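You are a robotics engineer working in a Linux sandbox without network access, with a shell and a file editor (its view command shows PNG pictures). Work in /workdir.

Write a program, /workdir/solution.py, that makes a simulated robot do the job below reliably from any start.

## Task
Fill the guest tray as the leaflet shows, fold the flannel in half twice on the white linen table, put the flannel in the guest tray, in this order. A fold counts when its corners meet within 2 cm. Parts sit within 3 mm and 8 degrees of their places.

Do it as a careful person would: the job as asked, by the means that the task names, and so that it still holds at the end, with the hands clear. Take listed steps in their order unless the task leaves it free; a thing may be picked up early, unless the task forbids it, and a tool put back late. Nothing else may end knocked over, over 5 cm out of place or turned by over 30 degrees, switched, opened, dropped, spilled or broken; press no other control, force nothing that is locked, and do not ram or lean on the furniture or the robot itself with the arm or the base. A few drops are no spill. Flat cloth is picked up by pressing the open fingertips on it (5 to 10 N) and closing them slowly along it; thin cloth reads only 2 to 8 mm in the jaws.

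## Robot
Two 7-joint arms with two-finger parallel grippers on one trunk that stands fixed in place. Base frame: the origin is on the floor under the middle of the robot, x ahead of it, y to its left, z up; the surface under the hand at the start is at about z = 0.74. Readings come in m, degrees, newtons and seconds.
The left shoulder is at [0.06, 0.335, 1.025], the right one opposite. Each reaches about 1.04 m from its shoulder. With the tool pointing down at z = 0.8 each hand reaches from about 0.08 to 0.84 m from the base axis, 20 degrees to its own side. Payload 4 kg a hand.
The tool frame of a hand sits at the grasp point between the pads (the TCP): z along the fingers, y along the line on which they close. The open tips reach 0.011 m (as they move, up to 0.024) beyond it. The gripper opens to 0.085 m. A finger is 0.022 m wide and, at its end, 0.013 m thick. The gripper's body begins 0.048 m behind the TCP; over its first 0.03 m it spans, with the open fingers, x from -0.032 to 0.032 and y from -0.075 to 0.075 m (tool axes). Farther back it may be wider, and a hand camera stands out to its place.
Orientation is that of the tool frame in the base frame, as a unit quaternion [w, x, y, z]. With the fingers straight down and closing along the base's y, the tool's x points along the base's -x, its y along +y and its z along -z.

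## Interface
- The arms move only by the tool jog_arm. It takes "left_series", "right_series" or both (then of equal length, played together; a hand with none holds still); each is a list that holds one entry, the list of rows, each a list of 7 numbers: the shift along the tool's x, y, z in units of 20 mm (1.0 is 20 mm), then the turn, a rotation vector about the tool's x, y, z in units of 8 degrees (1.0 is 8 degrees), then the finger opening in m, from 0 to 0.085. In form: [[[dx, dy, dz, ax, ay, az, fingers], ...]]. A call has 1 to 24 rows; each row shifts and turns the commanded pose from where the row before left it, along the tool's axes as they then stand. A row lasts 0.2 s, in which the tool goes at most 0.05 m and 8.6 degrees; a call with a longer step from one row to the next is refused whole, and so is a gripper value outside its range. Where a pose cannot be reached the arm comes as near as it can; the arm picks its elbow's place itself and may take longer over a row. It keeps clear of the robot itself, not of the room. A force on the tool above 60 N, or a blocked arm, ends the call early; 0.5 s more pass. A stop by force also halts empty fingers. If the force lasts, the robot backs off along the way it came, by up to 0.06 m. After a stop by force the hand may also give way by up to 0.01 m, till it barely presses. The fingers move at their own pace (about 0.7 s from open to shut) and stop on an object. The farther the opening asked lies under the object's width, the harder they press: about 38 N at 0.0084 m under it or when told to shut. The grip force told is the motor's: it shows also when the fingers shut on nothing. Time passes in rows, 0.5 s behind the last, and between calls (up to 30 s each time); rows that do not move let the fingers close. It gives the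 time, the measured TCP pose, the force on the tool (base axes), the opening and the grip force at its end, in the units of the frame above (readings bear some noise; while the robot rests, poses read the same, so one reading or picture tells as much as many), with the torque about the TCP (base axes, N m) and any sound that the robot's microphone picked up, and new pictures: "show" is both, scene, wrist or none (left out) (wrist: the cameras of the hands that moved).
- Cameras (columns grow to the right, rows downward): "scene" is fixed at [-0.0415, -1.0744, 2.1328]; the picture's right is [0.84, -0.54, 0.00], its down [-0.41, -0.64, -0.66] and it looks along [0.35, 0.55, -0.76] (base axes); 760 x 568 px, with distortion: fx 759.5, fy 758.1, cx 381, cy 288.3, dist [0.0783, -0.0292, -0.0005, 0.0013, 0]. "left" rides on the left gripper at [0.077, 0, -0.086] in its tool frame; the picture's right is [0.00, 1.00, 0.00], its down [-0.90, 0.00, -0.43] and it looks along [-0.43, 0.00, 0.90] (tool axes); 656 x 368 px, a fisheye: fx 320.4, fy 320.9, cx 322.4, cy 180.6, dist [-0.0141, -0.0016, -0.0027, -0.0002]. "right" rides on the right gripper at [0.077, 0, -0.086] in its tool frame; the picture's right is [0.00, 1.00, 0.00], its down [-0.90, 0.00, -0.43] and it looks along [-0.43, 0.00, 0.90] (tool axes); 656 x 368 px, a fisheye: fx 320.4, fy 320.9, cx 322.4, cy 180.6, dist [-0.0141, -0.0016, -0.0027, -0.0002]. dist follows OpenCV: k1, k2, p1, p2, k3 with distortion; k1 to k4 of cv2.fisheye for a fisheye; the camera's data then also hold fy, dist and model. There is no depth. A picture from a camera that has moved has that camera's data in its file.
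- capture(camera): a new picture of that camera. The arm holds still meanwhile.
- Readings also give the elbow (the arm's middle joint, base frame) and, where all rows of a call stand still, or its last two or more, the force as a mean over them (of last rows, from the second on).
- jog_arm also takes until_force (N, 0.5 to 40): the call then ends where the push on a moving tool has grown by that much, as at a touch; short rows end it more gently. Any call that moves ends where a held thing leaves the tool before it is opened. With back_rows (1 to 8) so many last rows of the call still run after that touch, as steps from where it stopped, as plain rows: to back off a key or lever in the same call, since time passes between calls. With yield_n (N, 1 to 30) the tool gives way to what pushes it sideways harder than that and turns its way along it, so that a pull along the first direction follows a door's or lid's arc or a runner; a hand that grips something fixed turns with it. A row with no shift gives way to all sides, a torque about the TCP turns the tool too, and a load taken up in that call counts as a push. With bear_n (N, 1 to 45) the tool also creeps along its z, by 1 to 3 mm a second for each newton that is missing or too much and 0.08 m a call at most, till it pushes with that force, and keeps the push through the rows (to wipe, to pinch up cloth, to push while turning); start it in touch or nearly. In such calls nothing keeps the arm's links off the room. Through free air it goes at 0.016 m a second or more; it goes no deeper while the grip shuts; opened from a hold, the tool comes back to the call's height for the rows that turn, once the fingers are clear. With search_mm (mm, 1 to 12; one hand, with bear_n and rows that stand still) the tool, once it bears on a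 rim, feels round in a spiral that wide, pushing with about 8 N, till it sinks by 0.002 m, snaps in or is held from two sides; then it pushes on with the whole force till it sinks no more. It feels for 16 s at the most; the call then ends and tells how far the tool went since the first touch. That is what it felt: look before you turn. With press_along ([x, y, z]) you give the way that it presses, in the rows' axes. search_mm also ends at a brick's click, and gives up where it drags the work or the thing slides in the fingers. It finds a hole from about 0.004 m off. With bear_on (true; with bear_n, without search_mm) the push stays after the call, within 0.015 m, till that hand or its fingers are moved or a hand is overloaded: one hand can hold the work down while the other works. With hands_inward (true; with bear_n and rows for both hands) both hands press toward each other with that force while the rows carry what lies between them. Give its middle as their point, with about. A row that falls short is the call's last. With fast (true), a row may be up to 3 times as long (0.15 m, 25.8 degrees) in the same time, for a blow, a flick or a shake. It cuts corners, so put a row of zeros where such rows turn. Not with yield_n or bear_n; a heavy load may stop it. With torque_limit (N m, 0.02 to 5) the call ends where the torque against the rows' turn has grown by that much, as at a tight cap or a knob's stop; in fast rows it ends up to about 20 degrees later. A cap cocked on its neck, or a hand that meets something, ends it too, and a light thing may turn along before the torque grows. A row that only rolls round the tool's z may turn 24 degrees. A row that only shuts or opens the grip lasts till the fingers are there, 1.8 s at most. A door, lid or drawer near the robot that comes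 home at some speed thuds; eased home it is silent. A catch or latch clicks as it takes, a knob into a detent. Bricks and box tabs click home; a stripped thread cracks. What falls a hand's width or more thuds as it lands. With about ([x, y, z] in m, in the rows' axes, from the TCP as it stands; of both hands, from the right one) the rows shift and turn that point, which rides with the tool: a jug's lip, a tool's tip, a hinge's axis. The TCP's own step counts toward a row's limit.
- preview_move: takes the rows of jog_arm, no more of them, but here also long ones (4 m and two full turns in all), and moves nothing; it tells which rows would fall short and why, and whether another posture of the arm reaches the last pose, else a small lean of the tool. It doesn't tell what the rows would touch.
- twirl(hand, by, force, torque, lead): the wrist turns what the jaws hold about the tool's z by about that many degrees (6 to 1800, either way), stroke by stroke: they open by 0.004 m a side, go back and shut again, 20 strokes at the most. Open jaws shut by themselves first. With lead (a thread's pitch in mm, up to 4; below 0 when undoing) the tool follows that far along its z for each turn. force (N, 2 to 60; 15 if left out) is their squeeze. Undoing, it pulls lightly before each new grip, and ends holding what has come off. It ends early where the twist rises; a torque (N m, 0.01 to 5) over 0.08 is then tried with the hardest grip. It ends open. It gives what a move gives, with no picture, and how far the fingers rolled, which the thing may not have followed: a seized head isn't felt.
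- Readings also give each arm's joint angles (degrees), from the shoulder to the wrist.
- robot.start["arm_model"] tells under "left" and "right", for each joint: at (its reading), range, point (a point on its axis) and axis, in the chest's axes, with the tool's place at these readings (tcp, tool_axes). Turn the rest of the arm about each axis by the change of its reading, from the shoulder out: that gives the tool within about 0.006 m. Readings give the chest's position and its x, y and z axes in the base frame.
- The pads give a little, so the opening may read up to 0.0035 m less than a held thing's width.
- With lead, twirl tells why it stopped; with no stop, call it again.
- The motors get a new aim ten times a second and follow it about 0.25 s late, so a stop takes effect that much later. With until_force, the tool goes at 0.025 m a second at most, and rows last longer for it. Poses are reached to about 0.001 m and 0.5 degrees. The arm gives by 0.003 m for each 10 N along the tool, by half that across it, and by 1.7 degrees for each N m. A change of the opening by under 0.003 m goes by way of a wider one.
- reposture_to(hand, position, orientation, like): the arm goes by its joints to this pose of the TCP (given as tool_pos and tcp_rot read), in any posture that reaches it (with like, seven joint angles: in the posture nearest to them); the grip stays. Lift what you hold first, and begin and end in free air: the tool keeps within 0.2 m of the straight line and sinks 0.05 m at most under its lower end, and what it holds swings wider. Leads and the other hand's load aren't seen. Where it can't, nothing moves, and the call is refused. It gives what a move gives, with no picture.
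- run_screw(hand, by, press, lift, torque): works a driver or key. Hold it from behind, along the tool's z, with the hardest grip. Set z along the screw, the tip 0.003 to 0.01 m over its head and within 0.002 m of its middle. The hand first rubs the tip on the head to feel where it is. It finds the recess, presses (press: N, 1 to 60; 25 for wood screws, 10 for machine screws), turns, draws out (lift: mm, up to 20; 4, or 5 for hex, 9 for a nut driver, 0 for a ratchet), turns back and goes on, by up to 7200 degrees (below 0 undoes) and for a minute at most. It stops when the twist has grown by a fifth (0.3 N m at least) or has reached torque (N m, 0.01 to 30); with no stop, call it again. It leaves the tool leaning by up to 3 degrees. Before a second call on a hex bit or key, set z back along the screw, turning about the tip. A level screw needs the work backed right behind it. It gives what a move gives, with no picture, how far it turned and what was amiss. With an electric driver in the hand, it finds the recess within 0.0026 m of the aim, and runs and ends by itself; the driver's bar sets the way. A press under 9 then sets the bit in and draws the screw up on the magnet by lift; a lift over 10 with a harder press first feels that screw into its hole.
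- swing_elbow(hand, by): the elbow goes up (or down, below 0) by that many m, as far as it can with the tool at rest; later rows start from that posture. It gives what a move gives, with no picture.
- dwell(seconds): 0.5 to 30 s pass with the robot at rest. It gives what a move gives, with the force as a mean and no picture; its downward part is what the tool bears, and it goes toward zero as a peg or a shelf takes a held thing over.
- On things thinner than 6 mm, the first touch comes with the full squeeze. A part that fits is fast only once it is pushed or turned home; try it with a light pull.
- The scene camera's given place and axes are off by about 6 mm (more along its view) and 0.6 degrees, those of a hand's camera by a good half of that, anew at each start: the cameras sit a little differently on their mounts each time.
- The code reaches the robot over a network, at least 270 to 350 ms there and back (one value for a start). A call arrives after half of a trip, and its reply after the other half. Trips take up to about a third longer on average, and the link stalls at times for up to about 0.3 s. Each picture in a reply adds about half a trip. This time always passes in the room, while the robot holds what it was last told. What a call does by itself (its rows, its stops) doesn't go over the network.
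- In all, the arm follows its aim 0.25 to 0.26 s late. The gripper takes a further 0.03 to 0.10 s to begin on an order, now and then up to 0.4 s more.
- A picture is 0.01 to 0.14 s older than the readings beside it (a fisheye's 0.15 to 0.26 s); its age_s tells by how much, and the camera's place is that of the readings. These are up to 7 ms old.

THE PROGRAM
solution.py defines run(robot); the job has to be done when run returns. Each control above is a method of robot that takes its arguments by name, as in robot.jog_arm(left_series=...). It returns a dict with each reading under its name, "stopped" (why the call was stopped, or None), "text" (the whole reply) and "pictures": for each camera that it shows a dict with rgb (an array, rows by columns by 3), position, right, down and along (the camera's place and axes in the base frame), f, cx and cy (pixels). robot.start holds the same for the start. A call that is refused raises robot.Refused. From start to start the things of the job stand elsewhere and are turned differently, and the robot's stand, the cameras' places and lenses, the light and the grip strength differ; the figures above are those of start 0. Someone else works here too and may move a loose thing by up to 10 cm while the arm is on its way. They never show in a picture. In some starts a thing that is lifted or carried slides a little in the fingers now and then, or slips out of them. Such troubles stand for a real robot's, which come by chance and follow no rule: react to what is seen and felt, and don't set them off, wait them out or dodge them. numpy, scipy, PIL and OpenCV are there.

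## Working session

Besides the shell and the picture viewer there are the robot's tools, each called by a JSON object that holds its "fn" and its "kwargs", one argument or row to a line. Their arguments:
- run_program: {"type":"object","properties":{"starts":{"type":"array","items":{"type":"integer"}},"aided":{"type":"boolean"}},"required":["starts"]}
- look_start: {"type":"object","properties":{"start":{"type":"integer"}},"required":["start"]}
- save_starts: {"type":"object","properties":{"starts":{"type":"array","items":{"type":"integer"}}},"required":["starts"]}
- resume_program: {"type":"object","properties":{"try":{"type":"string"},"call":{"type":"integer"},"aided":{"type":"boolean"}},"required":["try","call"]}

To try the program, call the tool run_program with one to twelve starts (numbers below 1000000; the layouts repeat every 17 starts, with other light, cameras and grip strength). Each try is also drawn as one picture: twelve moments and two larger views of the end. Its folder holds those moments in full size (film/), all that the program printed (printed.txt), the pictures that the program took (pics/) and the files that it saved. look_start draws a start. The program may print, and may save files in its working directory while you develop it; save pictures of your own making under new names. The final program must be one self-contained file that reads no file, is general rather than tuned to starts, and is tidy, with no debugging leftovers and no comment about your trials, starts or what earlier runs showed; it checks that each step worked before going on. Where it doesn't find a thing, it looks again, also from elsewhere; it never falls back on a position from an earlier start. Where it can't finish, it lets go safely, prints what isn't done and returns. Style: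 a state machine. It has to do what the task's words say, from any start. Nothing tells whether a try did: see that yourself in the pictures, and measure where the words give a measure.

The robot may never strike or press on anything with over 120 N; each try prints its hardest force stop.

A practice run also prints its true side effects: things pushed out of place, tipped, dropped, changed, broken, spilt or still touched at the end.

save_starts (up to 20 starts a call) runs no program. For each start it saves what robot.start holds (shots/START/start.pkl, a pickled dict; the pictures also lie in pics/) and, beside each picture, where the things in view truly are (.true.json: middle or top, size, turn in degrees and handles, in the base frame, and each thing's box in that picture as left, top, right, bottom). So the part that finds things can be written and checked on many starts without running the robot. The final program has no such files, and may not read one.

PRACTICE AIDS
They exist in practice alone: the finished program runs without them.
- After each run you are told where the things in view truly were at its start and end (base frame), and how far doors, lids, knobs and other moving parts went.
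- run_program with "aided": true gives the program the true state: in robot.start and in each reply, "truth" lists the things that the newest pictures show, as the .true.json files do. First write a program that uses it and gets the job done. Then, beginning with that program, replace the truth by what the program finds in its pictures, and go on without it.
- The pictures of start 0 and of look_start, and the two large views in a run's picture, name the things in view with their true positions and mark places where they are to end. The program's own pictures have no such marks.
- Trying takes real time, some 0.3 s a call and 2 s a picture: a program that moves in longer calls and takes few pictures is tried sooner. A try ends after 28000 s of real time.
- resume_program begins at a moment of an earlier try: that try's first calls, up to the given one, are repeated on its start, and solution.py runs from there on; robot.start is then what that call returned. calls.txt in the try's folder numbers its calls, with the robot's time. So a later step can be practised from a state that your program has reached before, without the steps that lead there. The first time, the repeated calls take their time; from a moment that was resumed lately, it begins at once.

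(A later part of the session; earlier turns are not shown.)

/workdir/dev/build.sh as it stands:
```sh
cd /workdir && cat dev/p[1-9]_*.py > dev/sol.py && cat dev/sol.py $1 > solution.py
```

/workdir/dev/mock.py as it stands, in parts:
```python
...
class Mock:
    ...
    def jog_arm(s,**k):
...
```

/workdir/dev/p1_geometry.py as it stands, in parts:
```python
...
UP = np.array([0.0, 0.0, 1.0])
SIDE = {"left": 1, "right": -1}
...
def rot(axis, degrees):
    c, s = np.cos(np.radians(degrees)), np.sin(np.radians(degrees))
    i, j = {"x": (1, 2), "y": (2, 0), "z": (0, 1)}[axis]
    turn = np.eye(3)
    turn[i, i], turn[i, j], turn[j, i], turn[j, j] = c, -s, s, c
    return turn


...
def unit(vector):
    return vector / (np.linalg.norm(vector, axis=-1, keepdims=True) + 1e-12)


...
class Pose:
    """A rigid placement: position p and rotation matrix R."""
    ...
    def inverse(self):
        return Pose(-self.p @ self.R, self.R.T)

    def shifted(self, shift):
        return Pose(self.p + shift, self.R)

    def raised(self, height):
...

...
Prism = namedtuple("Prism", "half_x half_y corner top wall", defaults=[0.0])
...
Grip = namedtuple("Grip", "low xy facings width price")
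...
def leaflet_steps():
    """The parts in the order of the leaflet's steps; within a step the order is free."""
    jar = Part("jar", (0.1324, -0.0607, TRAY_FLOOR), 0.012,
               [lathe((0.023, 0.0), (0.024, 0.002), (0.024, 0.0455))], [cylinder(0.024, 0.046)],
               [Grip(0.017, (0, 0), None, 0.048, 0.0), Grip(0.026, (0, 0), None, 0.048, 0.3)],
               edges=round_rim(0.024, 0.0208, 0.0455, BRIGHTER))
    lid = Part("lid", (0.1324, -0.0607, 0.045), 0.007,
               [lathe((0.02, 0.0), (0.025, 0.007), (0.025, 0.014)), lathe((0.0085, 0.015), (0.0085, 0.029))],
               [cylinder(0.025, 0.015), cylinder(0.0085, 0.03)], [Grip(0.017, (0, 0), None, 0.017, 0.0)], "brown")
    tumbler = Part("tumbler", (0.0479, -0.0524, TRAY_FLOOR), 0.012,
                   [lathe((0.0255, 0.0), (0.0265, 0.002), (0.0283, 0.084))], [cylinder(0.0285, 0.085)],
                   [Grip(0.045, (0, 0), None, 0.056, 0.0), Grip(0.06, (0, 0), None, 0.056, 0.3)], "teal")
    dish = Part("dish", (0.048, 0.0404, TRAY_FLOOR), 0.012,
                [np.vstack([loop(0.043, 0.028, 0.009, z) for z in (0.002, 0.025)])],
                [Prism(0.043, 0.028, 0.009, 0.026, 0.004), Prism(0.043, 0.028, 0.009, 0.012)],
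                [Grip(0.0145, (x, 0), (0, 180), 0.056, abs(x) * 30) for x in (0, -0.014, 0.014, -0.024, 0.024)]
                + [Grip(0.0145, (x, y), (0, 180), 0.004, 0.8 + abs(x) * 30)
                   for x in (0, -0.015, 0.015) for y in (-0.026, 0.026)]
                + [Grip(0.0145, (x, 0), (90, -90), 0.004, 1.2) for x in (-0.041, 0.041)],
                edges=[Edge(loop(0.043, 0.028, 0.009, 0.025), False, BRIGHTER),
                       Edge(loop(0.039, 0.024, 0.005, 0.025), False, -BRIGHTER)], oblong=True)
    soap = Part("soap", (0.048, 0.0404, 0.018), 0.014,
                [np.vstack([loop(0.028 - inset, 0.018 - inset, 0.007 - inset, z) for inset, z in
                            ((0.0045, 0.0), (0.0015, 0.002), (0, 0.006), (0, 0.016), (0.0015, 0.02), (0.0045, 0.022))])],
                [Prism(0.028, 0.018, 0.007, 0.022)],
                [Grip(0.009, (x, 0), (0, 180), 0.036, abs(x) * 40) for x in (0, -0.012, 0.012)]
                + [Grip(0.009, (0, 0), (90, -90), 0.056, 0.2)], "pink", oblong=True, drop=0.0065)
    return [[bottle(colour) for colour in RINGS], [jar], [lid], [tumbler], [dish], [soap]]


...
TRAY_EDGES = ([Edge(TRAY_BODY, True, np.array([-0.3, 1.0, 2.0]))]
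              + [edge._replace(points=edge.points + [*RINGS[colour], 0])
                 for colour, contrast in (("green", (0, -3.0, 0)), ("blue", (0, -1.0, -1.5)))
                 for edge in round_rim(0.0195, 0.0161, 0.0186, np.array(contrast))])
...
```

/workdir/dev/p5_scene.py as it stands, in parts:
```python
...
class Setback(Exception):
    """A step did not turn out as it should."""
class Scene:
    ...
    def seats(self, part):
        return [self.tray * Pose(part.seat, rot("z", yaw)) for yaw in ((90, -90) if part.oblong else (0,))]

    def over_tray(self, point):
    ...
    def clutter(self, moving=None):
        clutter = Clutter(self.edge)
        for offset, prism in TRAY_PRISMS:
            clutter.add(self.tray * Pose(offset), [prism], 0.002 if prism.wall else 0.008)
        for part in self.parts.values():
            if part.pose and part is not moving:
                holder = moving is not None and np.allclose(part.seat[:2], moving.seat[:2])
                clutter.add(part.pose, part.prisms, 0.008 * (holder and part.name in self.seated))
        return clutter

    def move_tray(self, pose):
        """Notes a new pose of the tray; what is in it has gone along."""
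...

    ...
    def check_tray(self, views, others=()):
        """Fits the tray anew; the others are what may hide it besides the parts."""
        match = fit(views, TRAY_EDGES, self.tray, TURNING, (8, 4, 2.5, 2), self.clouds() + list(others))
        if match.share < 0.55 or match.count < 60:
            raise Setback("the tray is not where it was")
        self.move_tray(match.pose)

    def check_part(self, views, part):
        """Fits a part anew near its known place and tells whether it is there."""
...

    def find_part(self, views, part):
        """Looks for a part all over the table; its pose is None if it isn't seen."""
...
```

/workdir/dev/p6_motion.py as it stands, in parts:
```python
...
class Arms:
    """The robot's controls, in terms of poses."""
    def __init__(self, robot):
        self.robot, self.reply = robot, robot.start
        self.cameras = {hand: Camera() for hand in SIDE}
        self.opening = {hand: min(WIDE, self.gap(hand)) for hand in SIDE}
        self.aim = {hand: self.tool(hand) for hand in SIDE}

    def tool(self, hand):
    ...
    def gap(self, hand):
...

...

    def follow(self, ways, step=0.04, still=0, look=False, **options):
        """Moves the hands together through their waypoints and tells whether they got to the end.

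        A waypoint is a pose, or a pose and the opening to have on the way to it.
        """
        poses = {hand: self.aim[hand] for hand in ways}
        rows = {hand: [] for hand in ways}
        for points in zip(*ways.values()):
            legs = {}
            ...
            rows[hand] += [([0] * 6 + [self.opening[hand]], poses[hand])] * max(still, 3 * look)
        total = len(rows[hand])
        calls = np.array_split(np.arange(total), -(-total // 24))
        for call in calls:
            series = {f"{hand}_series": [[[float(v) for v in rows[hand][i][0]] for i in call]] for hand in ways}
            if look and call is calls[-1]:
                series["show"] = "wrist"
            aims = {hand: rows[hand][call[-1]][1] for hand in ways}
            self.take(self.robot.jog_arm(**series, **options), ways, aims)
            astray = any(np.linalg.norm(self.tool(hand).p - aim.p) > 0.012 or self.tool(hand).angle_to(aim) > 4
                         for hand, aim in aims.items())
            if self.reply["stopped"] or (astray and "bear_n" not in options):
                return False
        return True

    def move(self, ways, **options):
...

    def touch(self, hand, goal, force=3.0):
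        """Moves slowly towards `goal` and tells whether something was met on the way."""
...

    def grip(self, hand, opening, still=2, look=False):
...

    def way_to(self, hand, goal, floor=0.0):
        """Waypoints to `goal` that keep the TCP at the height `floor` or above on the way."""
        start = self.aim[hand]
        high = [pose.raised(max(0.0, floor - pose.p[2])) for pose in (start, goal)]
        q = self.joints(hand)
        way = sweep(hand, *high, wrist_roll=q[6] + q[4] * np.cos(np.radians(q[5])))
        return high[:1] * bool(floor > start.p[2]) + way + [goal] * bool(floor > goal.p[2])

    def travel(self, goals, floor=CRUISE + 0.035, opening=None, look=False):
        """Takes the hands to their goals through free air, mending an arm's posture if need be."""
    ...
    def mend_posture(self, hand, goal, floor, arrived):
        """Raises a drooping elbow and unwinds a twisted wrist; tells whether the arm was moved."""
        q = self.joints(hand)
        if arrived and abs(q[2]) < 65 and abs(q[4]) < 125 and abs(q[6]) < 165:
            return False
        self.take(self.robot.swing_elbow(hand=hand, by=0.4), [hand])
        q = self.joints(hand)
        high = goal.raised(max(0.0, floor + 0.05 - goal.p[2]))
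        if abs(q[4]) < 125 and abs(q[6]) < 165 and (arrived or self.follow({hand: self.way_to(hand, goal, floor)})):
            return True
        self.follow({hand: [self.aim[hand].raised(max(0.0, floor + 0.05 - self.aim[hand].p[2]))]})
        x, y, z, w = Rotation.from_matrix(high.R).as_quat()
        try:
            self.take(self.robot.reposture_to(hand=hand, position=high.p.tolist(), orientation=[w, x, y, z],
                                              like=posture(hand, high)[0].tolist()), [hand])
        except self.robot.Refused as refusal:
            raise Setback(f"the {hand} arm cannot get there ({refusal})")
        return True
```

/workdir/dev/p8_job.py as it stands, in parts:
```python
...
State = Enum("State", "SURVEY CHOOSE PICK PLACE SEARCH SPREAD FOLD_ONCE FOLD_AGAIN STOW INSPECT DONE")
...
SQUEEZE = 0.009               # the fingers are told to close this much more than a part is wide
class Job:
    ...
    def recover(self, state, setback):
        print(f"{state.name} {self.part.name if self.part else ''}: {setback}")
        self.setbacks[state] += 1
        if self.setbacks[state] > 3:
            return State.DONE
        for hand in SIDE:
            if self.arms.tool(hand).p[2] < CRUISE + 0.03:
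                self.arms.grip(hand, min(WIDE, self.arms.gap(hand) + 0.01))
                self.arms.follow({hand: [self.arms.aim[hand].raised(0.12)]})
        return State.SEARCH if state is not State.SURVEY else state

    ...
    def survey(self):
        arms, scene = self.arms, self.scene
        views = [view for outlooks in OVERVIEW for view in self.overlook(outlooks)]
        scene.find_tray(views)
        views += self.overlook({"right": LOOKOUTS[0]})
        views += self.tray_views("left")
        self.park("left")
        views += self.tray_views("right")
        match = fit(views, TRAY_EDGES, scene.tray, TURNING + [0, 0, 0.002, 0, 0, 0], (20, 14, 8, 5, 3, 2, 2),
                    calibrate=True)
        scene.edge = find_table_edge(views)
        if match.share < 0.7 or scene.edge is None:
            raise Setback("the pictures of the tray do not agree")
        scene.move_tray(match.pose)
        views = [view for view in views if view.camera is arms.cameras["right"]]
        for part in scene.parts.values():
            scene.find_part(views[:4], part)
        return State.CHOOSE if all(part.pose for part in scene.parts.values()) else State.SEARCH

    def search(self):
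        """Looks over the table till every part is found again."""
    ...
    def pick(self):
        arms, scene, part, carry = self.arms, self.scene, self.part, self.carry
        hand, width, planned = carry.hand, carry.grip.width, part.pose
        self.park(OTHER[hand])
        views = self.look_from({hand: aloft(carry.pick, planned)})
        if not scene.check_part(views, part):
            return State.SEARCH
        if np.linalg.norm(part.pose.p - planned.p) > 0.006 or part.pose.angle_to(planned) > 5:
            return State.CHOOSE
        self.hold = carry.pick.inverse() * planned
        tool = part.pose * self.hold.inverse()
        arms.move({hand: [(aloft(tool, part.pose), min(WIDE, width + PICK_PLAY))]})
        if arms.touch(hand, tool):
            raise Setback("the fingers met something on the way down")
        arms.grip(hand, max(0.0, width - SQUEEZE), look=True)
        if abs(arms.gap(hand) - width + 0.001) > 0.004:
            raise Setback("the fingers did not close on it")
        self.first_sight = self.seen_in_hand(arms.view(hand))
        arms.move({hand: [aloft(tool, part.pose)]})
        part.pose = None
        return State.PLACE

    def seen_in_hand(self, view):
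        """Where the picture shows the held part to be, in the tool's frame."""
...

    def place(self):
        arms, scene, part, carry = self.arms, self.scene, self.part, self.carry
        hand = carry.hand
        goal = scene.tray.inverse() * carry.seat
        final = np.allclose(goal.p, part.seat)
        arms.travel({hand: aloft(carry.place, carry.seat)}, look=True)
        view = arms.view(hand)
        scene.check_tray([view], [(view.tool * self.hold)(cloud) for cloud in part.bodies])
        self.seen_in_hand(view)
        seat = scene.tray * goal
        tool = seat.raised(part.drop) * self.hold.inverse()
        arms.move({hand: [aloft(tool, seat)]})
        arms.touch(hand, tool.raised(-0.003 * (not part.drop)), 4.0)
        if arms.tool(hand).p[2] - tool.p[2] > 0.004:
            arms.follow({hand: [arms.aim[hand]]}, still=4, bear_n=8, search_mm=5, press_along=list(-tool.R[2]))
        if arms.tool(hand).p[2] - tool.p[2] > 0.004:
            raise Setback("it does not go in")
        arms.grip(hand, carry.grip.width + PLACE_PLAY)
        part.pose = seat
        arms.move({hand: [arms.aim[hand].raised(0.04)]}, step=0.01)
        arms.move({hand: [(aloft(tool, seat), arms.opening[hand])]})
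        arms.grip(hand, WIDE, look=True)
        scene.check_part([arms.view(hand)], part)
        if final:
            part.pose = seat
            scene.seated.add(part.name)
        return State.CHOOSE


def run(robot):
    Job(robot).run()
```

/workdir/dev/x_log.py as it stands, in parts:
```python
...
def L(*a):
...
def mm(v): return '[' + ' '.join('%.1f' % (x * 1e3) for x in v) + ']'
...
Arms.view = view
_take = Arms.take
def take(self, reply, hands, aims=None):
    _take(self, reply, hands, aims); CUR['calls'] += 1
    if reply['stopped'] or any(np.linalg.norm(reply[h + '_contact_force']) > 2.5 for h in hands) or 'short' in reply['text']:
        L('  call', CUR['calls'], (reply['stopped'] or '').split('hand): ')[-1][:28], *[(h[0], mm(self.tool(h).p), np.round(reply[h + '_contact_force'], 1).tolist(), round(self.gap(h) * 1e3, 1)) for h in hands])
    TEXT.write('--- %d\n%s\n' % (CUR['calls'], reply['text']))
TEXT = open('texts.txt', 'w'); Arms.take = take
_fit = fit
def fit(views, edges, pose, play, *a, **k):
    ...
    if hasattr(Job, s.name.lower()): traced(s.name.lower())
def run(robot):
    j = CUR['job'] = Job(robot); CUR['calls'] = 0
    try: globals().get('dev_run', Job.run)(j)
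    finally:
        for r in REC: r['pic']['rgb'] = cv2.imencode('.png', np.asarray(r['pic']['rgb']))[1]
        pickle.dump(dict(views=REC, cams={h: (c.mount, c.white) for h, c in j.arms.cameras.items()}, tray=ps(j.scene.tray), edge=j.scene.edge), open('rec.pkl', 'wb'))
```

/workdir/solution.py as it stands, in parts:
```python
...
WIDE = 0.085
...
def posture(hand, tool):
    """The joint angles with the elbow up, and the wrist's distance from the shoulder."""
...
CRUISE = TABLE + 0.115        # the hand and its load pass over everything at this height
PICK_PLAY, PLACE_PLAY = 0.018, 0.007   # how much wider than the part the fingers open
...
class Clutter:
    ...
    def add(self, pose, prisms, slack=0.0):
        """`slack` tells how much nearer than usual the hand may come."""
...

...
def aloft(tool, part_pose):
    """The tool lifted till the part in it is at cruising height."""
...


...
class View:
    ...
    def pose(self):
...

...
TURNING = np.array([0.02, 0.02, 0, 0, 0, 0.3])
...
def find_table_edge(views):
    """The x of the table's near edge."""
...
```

View /workdir/tmp/a.png

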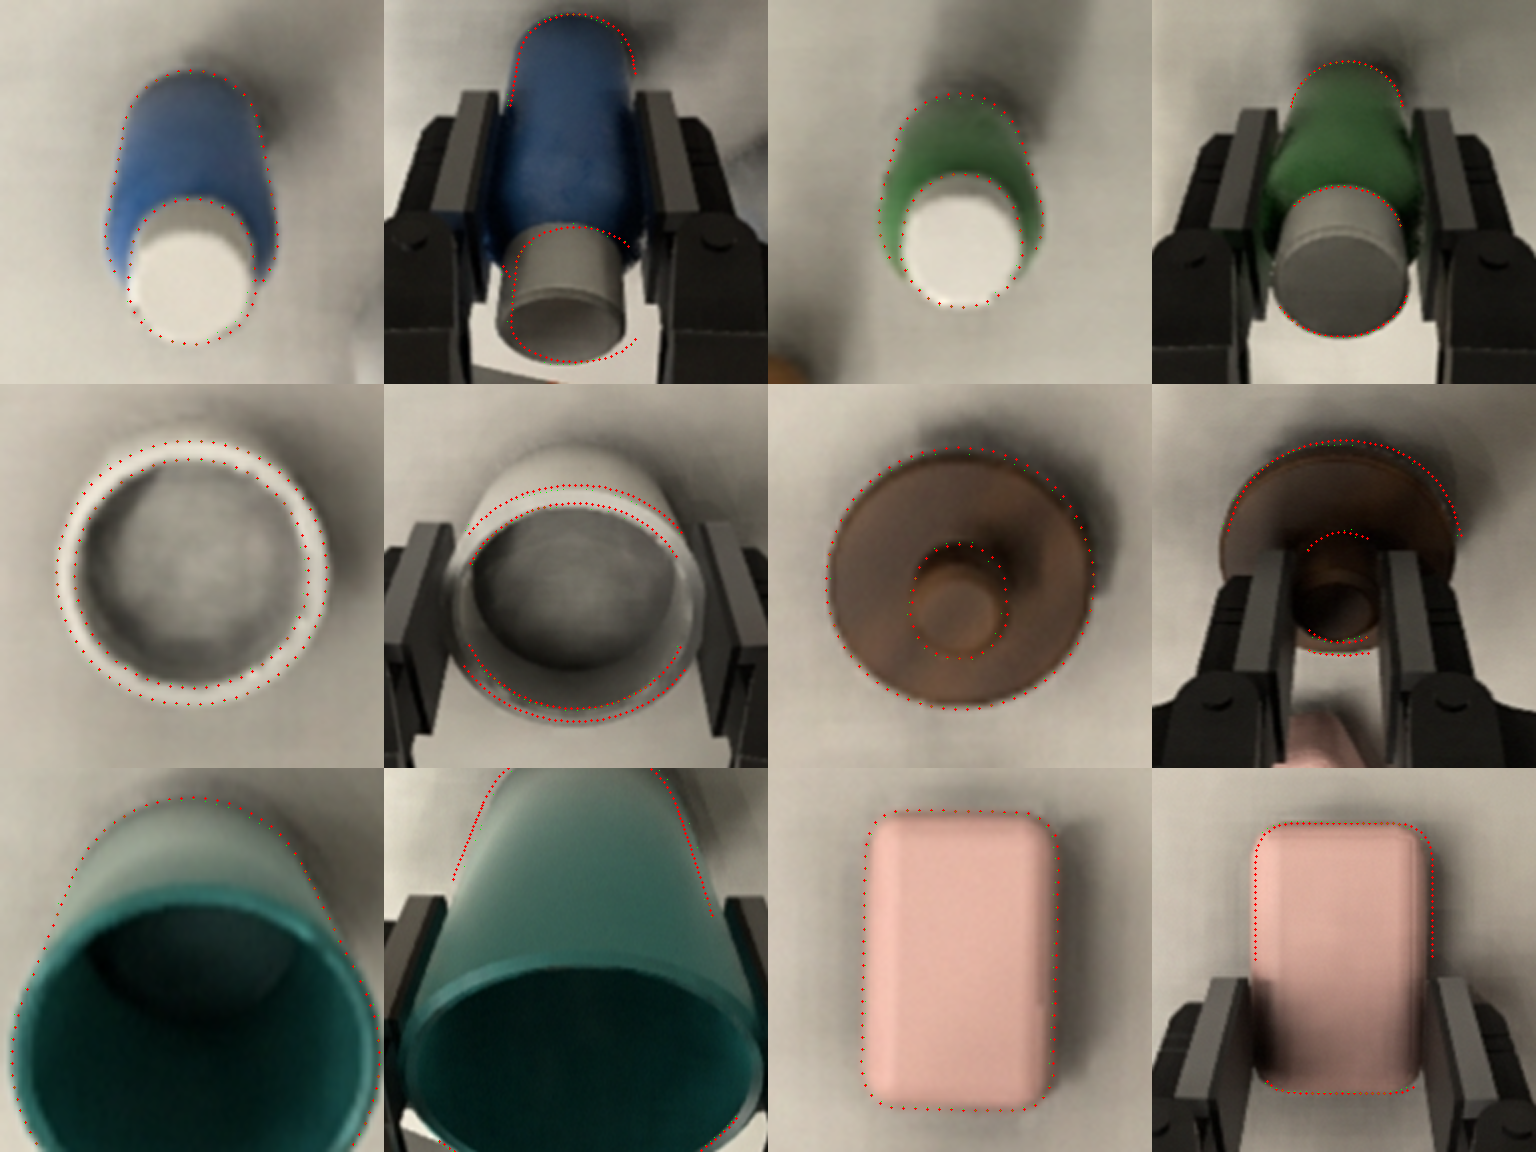

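```bash
cd /workdir; python - <<'EOF'
import re
s=open('dev/p6_motion.py').read()
s=s.replace('''        self.aim = {hand: self.tool(hand) for hand in SIDE}
''','')
a=s.index('    def take(self'); b=s.index('    def follow(')
s=s[:a]+'''    def wrench(self, hand):
        return np.array([self.reply[f"{hand}_contact_force"], self.reply[f"{hand}_wrist_torque"]])

    def call(self, control, **arguments):
        self.reply = getattr(self.robot, control)(**arguments)

'''+s[b:]
s=s.replace("self.take(self.robot.jog_arm(**series, **options), ways, aims)",'self.call("jog_arm", **series, **options)')
s=s.replace("self.take(self.robot.swing_elbow(hand=hand, by=0.4), [hand])",'self.call("swing_elbow", hand=hand, by=0.4)')
s=s.replace('''self.take(self.robot.reposture_to(hand=hand, position=high.p.tolist(), orientation=[w, x, y, z],
                                              like=posture(hand, high)[0].tolist()), [hand])''','''self.call("reposture_to", hand=hand, position=high.p.tolist(), orientation=[w, x, y, z],
                      like=posture(hand, high)[0].tolist())''')
s=re.sub(r"self\.aim\[hand\]","self.tool(hand)",s)
s=s.replace('''    def way_to(''','''    def bear(self, hand, force):
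        """Lowers the hand till it bears down with `force`."""
        tool = self.tool(hand)
        self.move({hand: [tool]}, still=2, bear_n=force, press_along=(-tool.R[2]).tolist())

    def way_to(''')
open('dev/p6_motion.py','w').write(s)

s=open('dev/x_log.py').read()
s=s.replace('''_take = Arms.take
def take(self, reply, hands, aims=None):
    _take(self, reply, hands, aims); CUR['calls'] += 1
''','''_call = Arms.call
def call(self, control, **k):
    _call(self, control, **k); CUR['calls'] += 1; reply = self.reply; hands = [h for h in SIDE if h + '_series' in k or k.get('hand') == h]
    if control != 'jog_arm': L('  ' + control)
''').replace("Arms.take = take","Arms.call = call").replace("np.round(reply[h + '_contact_force'], 1).tolist(),","reply[h + '_contact_force'], reply[h + '_wrist_torque'],")
s=s.replace("*[(h[0], mm(self.tool(h).p), reply[h + '_contact_force'], reply[h + '_wrist_torque'], round(self.gap(h) * 1e3, 1)) for h in hands])","*['%s %s F%s T%s gap %.1f' % (h[0], mm(self.tool(h).p), list(map(float, reply[h + '_contact_force'])), list(map(float, reply[h + '_wrist_torque'])), self.gap(h) * 1e3) for h in hands])")
open('dev/x_log.py','w').write(s)

s=open('dev/p1_geometry.py').read()
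s=s.replace('(0.1324, -0.0607, 0.045), 0.007','(0.1324, -0.0607, 0.044), 0.008').replace("Prism(0.043, 0.028, 0.009, 0.012)]","Prism(0.043, 0.028, 0.009, 0.014)]")
s=s.replace("Grip(0.0145, (x, y), (0, 180), 0.004","Grip(0.0165, (x, y), (0, 180), 0.004").replace("Grip(0.0145, (x, 0), (90, -90), 0.004","Grip(0.0165, (x, 0), (90, -90), 0.004")
s=s.replace("(0.048, 0.0404, 0.018), 0.014","(0.048, 0.0404, 0.02), 0.012").replace("drop=0.0065","drop=0.0045")
open('dev/p1_geometry.py','w').write(s)

s=open('dev/p5_scene.py').read()
s=s.replace('''        if match.share < 0.55 or match.count < 60:
            raise Setback("the tray is not where it was")
        self.move_tray(match.pose)''','''        if match.share < 0.55 and match.count > 30:
            raise Setback("the tray is not where it was")
        if match.count > 120:
            self.move_tray(match.pose)''')
s=s.replace('''        return [self.tray * Pose(part.seat, rot("z", yaw)) for yaw in ((90, -90) if part.oblong else (0,))]
''','''        """The poses in which a part is in its place; the lid and the soap go by what holds them."""
        seat = self.tray * Pose(part.seat, rot("z", 90))
        holder = self.holder(part)
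        if holder:
            seat = seat.shifted((holder.pose.p - self.tray(holder.seat)) * [1, 1, 0] * (0.5 if part.drop else 1))
        return [seat, seat * Pose(R=rot("z", 180))] if part.oblong else [seat]

    def holder(self, part):
        return next((other for other in self.parts.values() if other.name in self.seated
                     and other.seat[:2] == part.seat[:2] and other.seat[2] < part.seat[2]), None)
''')
s=s.replace('''                holder = moving is not None and np.allclose(part.seat[:2], moving.seat[:2])
                clutter.add(part.pose, part.prisms, 0.008 * (holder and part.name in self.seated))''','''                clutter.add(part.pose, part.prisms, 0.008 if moving and part is self.holder(moving) else 0.0)''')
open('dev/p5_scene.py','w').write(s)

s=open('dev/p8_job.py').read()
s=s.replace("self.arms.aim[hand]","self.arms.tool(hand)").replace("arms.aim[hand]","arms.tool(hand)")
a=s.index('        match = fit(views, TRAY_EDGES, scene.tray'); b=s.index('        for part in scene.parts.values():\n            scene.find_part(views[:4]')
s=s[:a]+'''        scene.edge = find_table_edge(views)
        for hand in SIDE:
            own = [view for view in views if view.camera is arms.cameras[hand]]
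            match = fit(own, TRAY_EDGES, scene.tray, TURNING + [0, 0, 0.0005, 0, 0, 0], (20, 14, 8, 5, 3, 2, 2),
                        calibrate=True)
            if match.share < 0.7 or scene.edge is None:
                raise Setback("the pictures of the tray do not agree")
        scene.move_tray(match.pose)
        views = own
'''+s[b:]
s=s.replace('''        arms.grip(hand, max(0.0, width - SQUEEZE), look=True)
''','''        arms.move({hand: [tool]})
        arms.grip(hand, max(0.0, width - SQUEEZE), look=True)
''')
a=s.index('    def place(self):'); b=s.index('def run(robot)')
s=s[:a]+'''    def place(self):
        arms, scene, part, carry = self.arms, self.scene, self.part, self.carry
        hand, planned = carry.hand, scene.tray
        final = np.linalg.norm(carry.seat.p - scene.tray(part.seat)) < 0.01
        arms.travel({hand: aloft(carry.place, carry.seat)}, look=True)
        view = arms.view(hand)
        scene.check_tray([view], [(view.tool * self.hold)(cloud) for cloud in part.bodies])
        self.seen_in_hand(view)
        seat = scene.tray * planned.inverse() * carry.seat
        tool = seat.raised(part.drop) * self.hold.inverse()
        if part.drop or not final:
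            arms.touch(hand, tool.raised(0.006))
            arms.touch(hand, tool.raised(-0.002 * (not part.drop)))
        else:
            self.insert(hand, tool)
        arms.move({hand: [(arms.tool(hand).raised(0.001), carry.grip.width + PLACE_PLAY)]}, still=2)
        part.pose = seat
        arms.move({hand: [arms.tool(hand).raised(0.04), aloft(tool, seat)]}, step=0.02)
        arms.grip(hand, WIDE, look=True)
        scene.check_part([arms.view(hand)], part)
        if final:
            scene.seated.add(part.name)
        return State.CHOOSE

    def insert(self, hand, tool):
        """Sets the held part into its seat; where it lands on the rim, the torque tells which way to shift."""
        arms, depth = self.arms, self.part.depth
        arms.touch(hand, tool.raised(depth + 0.007))
        for _ in range(6):
            arms.move({hand: [tool.raised(depth + 0.005)]}, still=1)
            idle = arms.wrench(hand)
            arms.bear(hand, 6)
            now = arms.tool(hand)
            if now.p[2] - tool.p[2] < 0.55 * depth:
                return
            force, torque = arms.wrench(hand) - idle
            torque -= np.cross((now * self.hold).p - now.p, force)
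            arms.move({hand: [now.raised(0.006)]})
            tool = tool.shifted(0.0015 * unit(np.cross(torque, UP)))
        raise Setback("it does not go in")


'''+s[b:]
s=s.replace('''            if self.arms.tool(hand).p[2] < CRUISE + 0.03:''','''            if self.arms.tool(hand).p[2] < CRUISE - 0.02:''')
open('dev/p8_job.py','w').write(s)
EOF
grep -n "aim" dev/p6_motion.py dev/p8_job.py; python - <<'EOF'
import numpy as np
r=np.array([.014,0,0]);F=np.array([0,0,6.]);t=np.cross(r,F);print(np.cross(t,[0,0,1]))
EOF
sh dev/build.sh dev/x_log.py; python -m pyflakes solution.py 2>/dev/null | head
```

```text
dev/p6_motion.py:64:            aims = {hand: rows[hand][call[-1]][1] for hand in ways}
dev/p6_motion.py:66:            astray = any(np.linalg.norm(self.tool(hand).p - aim.p) > 0.012 or self.tool(hand).angle_to(aim) > 4
dev/p6_motion.py:67:                         for hand, aim in aims.items())
[-0.084  0.     0.   ]
```

{"fn": "run_program", "kwargs": {
  "starts": [0,1,3,5,7,8,14,15],
  "aided": true
}}

```text
start 0: the program ran to its end; ended at 215 s after 68 calls; force stops 0; side effects: none; picture: runs/024_start0/film.png
truly, at the start (base frame, m): guest tray middle [0.603, -0.04, 0.754], turned -71.0 degrees; guest soap dish middle [0.428, -0.256, 0.753], turned -95.0 degrees; guest soap middle [0.385, -0.364, 0.751], turned -47.0 degrees; rinsing tumbler middle [0.707, -0.283, 0.783], turned -47.0 degrees; cotton pad jar middle [0.825, -0.258, 0.763], turned 97.0 degrees; jar lid middle [0.529, -0.511, 0.755], turned -13.0 degrees; small shampoo bottle middle [0.563, -0.401, 0.78], turned -155.0 degrees; small conditioner bottle middle [0.699, -0.464, 0.78], turned 71.0 degrees; small lotion bottle middle [0.456, -0.4, 0.78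], turned 4.0 degrees; flannel middle [0.632, 0.219, 0.758]; white linen table top [0.685, 0.05, 0.74], turned 90.0 degrees; guest tray top [0.527, -0.065, 0.746], turned -71.0 degrees; guest tray leaflet middle [0.929, 0.05, 0.873], turned -90.0 degrees
truly, at the end (base frame, m): guest tray middle [0.604, -0.04, 0.754], turned -71.0 degrees; guest soap dish middle [0.428, -0.256, 0.753], turned -95.0 degrees; guest soap middle [0.385, -0.364, 0.751], turned -47.0 degrees; rinsing tumbler middle [0.707, -0.283, 0.783], turned -47.0 degrees; cotton pad jar middle [0.825, -0.258, 0.763], turned 97.0 degrees; jar lid middle [0.529, -0.511, 0.755], turned -13.0 degrees; small shampoo bottle middle [0.724, 0.075, 0.786], turned -133.0 degrees; small conditioner bottle middle [0.699, -0.464, 0.78], turned 71.0 degrees; small lotion bottle middle [0.456, -0.4, 0.78], turned 4.0 degrees; flannel middle [0.632, 0.219, 0.758]; white linen table top [0.685, 0.05, 0.74], turned 90.0 degrees; guest tray top [0.527, -0.065, 0.746], turned -71.0 degrees
PLACE orange bottle: it does not go in
SEARCH orange bottle: not found: orange bottle
SEARCH orange bottle: not found: orange bottle
SEARCH orange bottle: not found: orange bottle
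SEARCH orange bottle: not found: orange bottle

start 1: the program ran to its end; ended at 232 s after 69 calls; force stops 0; side effects: none; picture: runs/024_start1/film.png
truly, at the start (base frame, m): guest tray middle [0.607, 0.129, 0.754], turned -81.0 degrees; guest soap dish middle [0.517, -0.07, 0.753], turned 154.0 degrees; guest soap middle [0.52, -0.331, 0.751], turned -117.0 degrees; rinsing tumbler middle [0.66, -0.31, 0.783], turned 76.0 degrees; cotton pad jar middle [0.528, -0.198, 0.763], turned 12.0 degrees; jar lid middle [0.648, -0.223, 0.755], turned 53.0 degrees; small shampoo bottle middle [0.419, -0.179, 0.78], turned -32.0 degrees; small conditioner bottle middle [0.707, -0.044, 0.78], turned 101.0 degrees; small lotion bottle middle [0.422, -0.106, 0.78], turned -143.0 degrees; flannel middle [0.642, 0.398, 0.756]; white linen table top [0.735, 0.15, 0.74], turned 90.0 degrees; guest tray top [0.527, 0.116, 0.746], turned -81.0 degrees
truly, at the end (base frame, m): guest tray middle [0.607, 0.129, 0.754], turned -81.0 degrees; guest soap dish middle [0.517, -0.07, 0.753], turned 154.0 degrees; guest soap middle [0.52, -0.331, 0.751], turned -117.0 degrees; rinsing tumbler middle [0.66, -0.31, 0.783], turned 76.0 degrees; cotton pad jar middle [0.528, -0.198, 0.763], turned 12.0 degrees; jar lid middle [0.648, -0.223, 0.755], turned 53.0 degrees; small shampoo bottle middle [0.744, 0.221, 0.786], turned -59.0 degrees; small conditioner bottle middle [0.707, -0.044, 0.78], turned 101.0 degrees; small lotion bottle middle [0.422, -0.106, 0.78], turned -143.0 degrees; flannel middle [0.642, 0.398, 0.756]; white linen table top [0.735, 0.15, 0.74], turned 90.0 degrees; guest tray top [0.527, 0.116, 0.746], turned -81.0 degrees
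PLACE orange bottle: it does not go in
SEARCH orange bottle: not found: orange bottle
SEARCH orange bottle: not found: orange bottle
SEARCH orange bottle: not found: orange bottle
SEARCH orange bottle: not found: orange bottle

start 3: the program ran to its end; ended at 232 s after 71 calls; force stops 0; side effects: none; picture: runs/024_start3/film.png
truly, at the start (base frame, m): guest tray middle [0.59, 0.012, 0.754], turned -111.0 degrees; guest soap dish middle [0.478, -0.322, 0.753], turned -70.0 degrees; guest soap middle [0.437, -0.191, 0.751], turned 3.0 degrees; rinsing tumbler middle [0.612, -0.239, 0.783], turned 103.0 degrees; cotton pad jar middle [0.374, -0.264, 0.763], turned -107.0 degrees; jar lid middle [0.667, -0.336, 0.755], turned 117.0 degrees; small shampoo bottle middle [0.59, -0.322, 0.78], turned -176.0 degrees; small conditioner bottle middle [0.685, -0.255, 0.78], turned 40.0 degrees; small lotion bottle middle [0.731, -0.402, 0.78], turned -11.0 degrees; flannel middle [0.492, 0.261, 0.759]; white linen table top [0.685, 0.1, 0.74], turned 90.0 degrees; guest tray top [0.515, 0.041, 0.746], turned -111.0 degrees
truly, at the end (base frame, m): guest tray middle [0.59, 0.012, 0.754], turned -111.0 degrees; guest soap dish middle [0.478, -0.322, 0.753], turned -70.0 degrees; guest soap middle [0.437, -0.191, 0.751], turned 3.0 degrees; rinsing tumbler middle [0.612, -0.239, 0.783], turned 103.0 degrees; cotton pad jar middle [0.374, -0.264, 0.763], turned -107.0 degrees; jar lid middle [0.667, -0.336, 0.755], turned 117.0 degrees; small shampoo bottle middle [0.755, 0.023, 0.786], turned 178.0 degrees; small conditioner bottle middle [0.685, -0.255, 0.78], turned 40.0 degrees; small lotion bottle middle [0.731, -0.402, 0.78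], turned -11.0 degrees; flannel middle [0.492, 0.261, 0.759]; white linen table top [0.685, 0.1, 0.74], turned 90.0 degrees; guest tray top [0.515, 0.041, 0.746], turned -111.0 degrees
PLACE orange bottle: it does not go in
SEARCH orange bottle: not found: orange bottle
SEARCH orange bottle: not found: orange bottle
SEARCH orange bottle: not found: orange bottle
SEARCH orange bottle: not found: orange bottle

start 5: the program ran to its end; ended at 225 s after 68 calls; force stops 0; side effects: none; picture: runs/024_start5/film.png
truly, at the start (base frame, m): guest tray middle [0.614, -0.087, 0.754], turned 75.0 degrees; guest soap dish middle [0.475, -0.342, 0.753], turned -18.0 degrees; guest soap middle [0.604, -0.548, 0.751], turned -155.0 degrees; rinsing tumbler middle [0.92, -0.328, 0.783], turned -111.0 degrees; cotton pad jar middle [0.573, -0.343, 0.763], turned 11.0 degrees; jar lid middle [0.742, -0.427, 0.755], turned -160.0 degrees; small shampoo bottle middle [0.798, -0.353, 0.78], turned -140.0 degrees; small conditioner bottle middle [0.646, -0.363, 0.78], turned 55.0 degrees; small lotion bottle middle [0.583, -0.422, 0.78], turned 169.0 degrees; flannel middle [0.592, 0.209, 0.755]; white linen table top [0.735, 0.0, 0.74], turned 90.0 degrees; guest tray top [0.692, -0.107, 0.746], turned 75.0 degrees
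truly, at the end (base frame, m): guest tray middle [0.614, -0.087, 0.754], turned 75.0 degrees; guest soap dish middle [0.475, -0.342, 0.753], turned -18.0 degrees; guest soap middle [0.604, -0.548, 0.751], turned -155.0 degrees; rinsing tumbler middle [0.92, -0.328, 0.783], turned -111.0 degrees; cotton pad jar middle [0.573, -0.343, 0.763], turned 11.0 degrees; jar lid middle [0.742, -0.427, 0.755], turned -160.0 degrees; small shampoo bottle middle [0.798, -0.353, 0.78], turned -140.0 degrees; small conditioner bottle middle [0.5, -0.094, 0.786], turned 59.0 degrees; small lotion bottle middle [0.583, -0.422, 0.78], turned 169.0 degrees; flannel middle [0.592, 0.209, 0.755]; white linen table top [0.735, 0.0, 0.74], turned 90.0 degrees; guest tray top [0.692, -0.107, 0.746], turned 75.0 degrees
PLACE blue bottle: it does not go in
SEARCH blue bottle: not found: blue bottle
SEARCH blue bottle: not found: blue bottle
SEARCH blue bottle: not found: blue bottle
SEARCH blue bottle: not found: blue bottle

start 7: the program ran to its end; ended at 223 s after 66 calls; force stops 0; side effects: none; picture: runs/024_start7/film.png
truly, at the start (base frame, m): guest tray middle [0.564, 0.1, 0.754], turned -89.0 degrees; guest soap dish middle [0.557, -0.196, 0.753], turned -100.0 degrees; guest soap middle [0.447, -0.233, 0.751], turned 111.0 degrees; rinsing tumbler middle [0.532, -0.378, 0.783], turned -83.0 degrees; cotton pad jar middle [0.439, -0.337, 0.763], turned 152.0 degrees; jar lid middle [0.642, -0.127, 0.755], turned 137.0 degrees; small shampoo bottle middle [0.444, -0.427, 0.78], turned -172.0 degrees; small conditioner bottle middle [0.857, -0.3, 0.78], turned 162.0 degrees; small lotion bottle middle [0.415, -0.108, 0.78], turned -39.0 degrees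; flannel middle [0.541, 0.394, 0.757]; white linen table top [0.685, 0.15, 0.74], turned 90.0 degrees; guest tray top [0.483, 0.098, 0.746], turned -89.0 degrees
truly, at the end (base frame, m): guest tray middle [0.564, 0.1, 0.754], turned -89.0 degrees; guest soap dish middle [0.557, -0.196, 0.753], turned -100.0 degrees; guest soap middle [0.447, -0.233, 0.751], turned 111.0 degrees; rinsing tumbler middle [0.532, -0.378, 0.783], turned -83.0 degrees; cotton pad jar middle [0.439, -0.337, 0.763], turned 152.0 degrees; jar lid middle [0.642, -0.127, 0.755], turned 137.0 degrees; small shampoo bottle middle [0.712, 0.173, 0.786], turned -171.0 degrees; small conditioner bottle middle [0.857, -0.3, 0.78], turned 162.0 degrees; small lotion bottle middle [0.415, -0.108, 0.78], turned -39.0 degrees; flannel middle [0.541, 0.394, 0.757]; white linen table top [0.685, 0.15, 0.74], turned 90.0 degrees; guest tray top [0.483, 0.098, 0.746], turned -89.0 degrees
PLACE orange bottle: it does not go in
SEARCH orange bottle: not found: orange bottle
SEARCH orange bottle: not found: orange bottle
SEARCH orange bottle: not found: orange bottle
SEARCH orange bottle: not found: orange bottle

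start 8: the program ran to its end; ended at 254 s after 73 calls; force stops 0; side effects: none; picture: runs/024_start8/film.png
truly, at the start (base frame, m): guest tray middle [0.605, -0.124, 0.754], turned -72.0 degrees; guest soap dish middle [0.546, -0.336, 0.753], turned -160.0 degrees; guest soap middle [0.424, -0.413, 0.751], turned -66.0 degrees; rinsing tumbler middle [0.533, -0.446, 0.783], turned 99.0 degrees; cotton pad jar middle [0.413, -0.558, 0.763], turned 98.0 degrees; jar lid middle [0.834, -0.325, 0.755], turned -29.0 degrees; small shampoo bottle middle [0.353, -0.473, 0.78], turned 103.0 degrees; small conditioner bottle middle [0.667, -0.425, 0.78], turned 94.0 degrees; small lotion bottle middle [0.4, -0.347, 0.78], turned -89.0 degrees; flannel middle [0.503, 0.083, 0.757]; white linen table top [0.685, -0.05, 0.74], turned 90.0 degrees; guest tray top [0.528, -0.149, 0.746], turned -72.0 degrees
truly, at the end (base frame, m): guest tray middle [0.605, -0.124, 0.754], turned -72.0 degrees; guest soap dish middle [0.546, -0.336, 0.753], turned -160.0 degrees; guest soap middle [0.424, -0.413, 0.751], turned -66.0 degrees; rinsing tumbler middle [0.533, -0.446, 0.783], turned 99.0 degrees; cotton pad jar middle [0.413, -0.558, 0.763], turned 98.0 degrees; jar lid middle [0.834, -0.325, 0.755], turned -29.0 degrees; small shampoo bottle middle [0.736, 0.008, 0.779], turned 138.0 degrees; small conditioner bottle middle [0.667, -0.425, 0.78], turned 94.0 degrees; small lotion bottle middle [0.4, -0.347, 0.78], turned -89.0 degrees; flannel middle [0.503, 0.083, 0.757]; white linen table top [0.685, -0.05, 0.74], turned 90.0 degrees; guest tray top [0.527, -0.149, 0.746], turned -72.0 degrees
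PLACE orange bottle: it does not go in
SEARCH orange bottle: not found: orange bottle
SEARCH orange bottle: not found: orange bottle
SEARCH orange bottle: not found: orange bottle
SEARCH orange bottle: not found: orange bottle

start 14: the program ran to its end; ended at 221 s after 68 calls; force stops 0; side effects: none; picture: runs/024_start14/film.png
truly, at the start (base frame, m): guest tray middle [0.588, -0.033, 0.754], turned -90.0 degrees; guest soap dish middle [0.39, -0.198, 0.753], turned -8.0 degrees; guest soap middle [0.428, -0.448, 0.751], turned -154.0 degrees; rinsing tumbler middle [0.63, -0.338, 0.783], turned -85.0 degrees; cotton pad jar middle [0.748, -0.402, 0.763], turned 24.0 degrees; jar lid middle [0.48, -0.204, 0.755], turned -6.0 degrees; small shampoo bottle middle [0.627, -0.259, 0.78], turned 81.0 degrees; small conditioner bottle middle [0.528, -0.364, 0.78], turned 97.0 degrees; small lotion bottle middle [0.412, -0.337, 0.78], turned -82.0 degrees; flannel middle [0.63, 0.277, 0.755]; white linen table top [0.685, 0.05, 0.74], turned 90.0 degrees; guest tray top [0.507, -0.034, 0.746], turned -90.0 degrees
truly, at the end (base frame, m): guest tray middle [0.588, -0.033, 0.754], turned -90.0 degrees; guest soap dish middle [0.39, -0.198, 0.753], turned -8.0 degrees; guest soap middle [0.428, -0.448, 0.751], turned -154.0 degrees; rinsing tumbler middle [0.63, -0.338, 0.783], turned -85.0 degrees; cotton pad jar middle [0.748, -0.402, 0.763], turned 24.0 degrees; jar lid middle [0.48, -0.204, 0.755], turned -6.0 degrees; small shampoo bottle middle [0.737, 0.038, 0.786], turned 153.0 degrees; small conditioner bottle middle [0.528, -0.364, 0.78], turned 97.0 degrees; small lotion bottle middle [0.412, -0.337, 0.78], turned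 -82.0 degrees; flannel middle [0.63, 0.277, 0.755]; white linen table top [0.685, 0.05, 0.74], turned 90.0 degrees; guest tray top [0.507, -0.034, 0.746], turned -90.0 degrees
PLACE orange bottle: it does not go in
SEARCH orange bottle: not found: orange bottle
SEARCH orange bottle: not found: orange bottle
SEARCH orange bottle: not found: orange bottle
SEARCH orange bottle: not found: orange bottle

start 15: the program ran to its end; ended at 360 s after 104 calls; force stops 0; side effects: none; picture: runs/024_start15/film.png
truly, at the start (base frame, m): guest tray middle [0.699, 0.113, 0.754], turned -93.0 degrees; guest soap dish middle [0.516, -0.235, 0.753], turned 79.0 degrees; guest soap middle [0.505, -0.367, 0.751], turned -49.0 degrees; rinsing tumbler middle [0.843, -0.156, 0.783], turned 173.0 degrees; cotton pad jar middle [0.93, -0.332, 0.763], turned 160.0 degrees; jar lid middle [0.754, -0.075, 0.755], turned 40.0 degrees; small shampoo bottle middle [0.444, -0.261, 0.78], turned -151.0 degrees; small conditioner bottle middle [0.555, -0.13, 0.78], turned 72.0 degrees; small lotion bottle middle [0.74, -0.235, 0.78], turned 146.0 degrees; flannel middle [0.628, 0.363, 0.757]; white linen table top [0.785, 0.15, 0.74], turned 90.0 degrees; guest tray top [0.618, 0.117, 0.746], turned -93.0 degrees
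truly, at the end (base frame, m): guest tray middle [0.699, 0.113, 0.754], turned -93.0 degrees; guest soap dish middle [0.516, -0.235, 0.753], turned 79.0 degrees; guest soap middle [0.505, -0.367, 0.751], turned -49.0 degrees; rinsing tumbler middle [0.843, -0.156, 0.783], turned 173.0 degrees; cotton pad jar middle [0.93, -0.332, 0.763], turned 160.0 degrees; jar lid middle [0.754, -0.075, 0.755], turned 40.0 degrees; small shampoo bottle middle [0.852, 0.176, 0.786], turned -159.0 degrees; small conditioner bottle middle [0.555, -0.13, 0.78], turned 72.0 degrees; small lotion bottle middle [0.74, -0.235, 0.78], turned 146.0 degrees; flannel middle [0.628, 0.363, 0.757]; white linen table top [0.785, 0.15, 0.74], turned 90.0 degrees; guest tray top [0.618, 0.117, 0.746], turned -93.0 degrees
PLACE orange bottle: it does not go in
SEARCH orange bottle: not found: orange bottle
SEARCH orange bottle: not found: orange bottle
SEARCH orange bottle: not found: orange bottle
SEARCH orange bottle: not found: orange bottle
```

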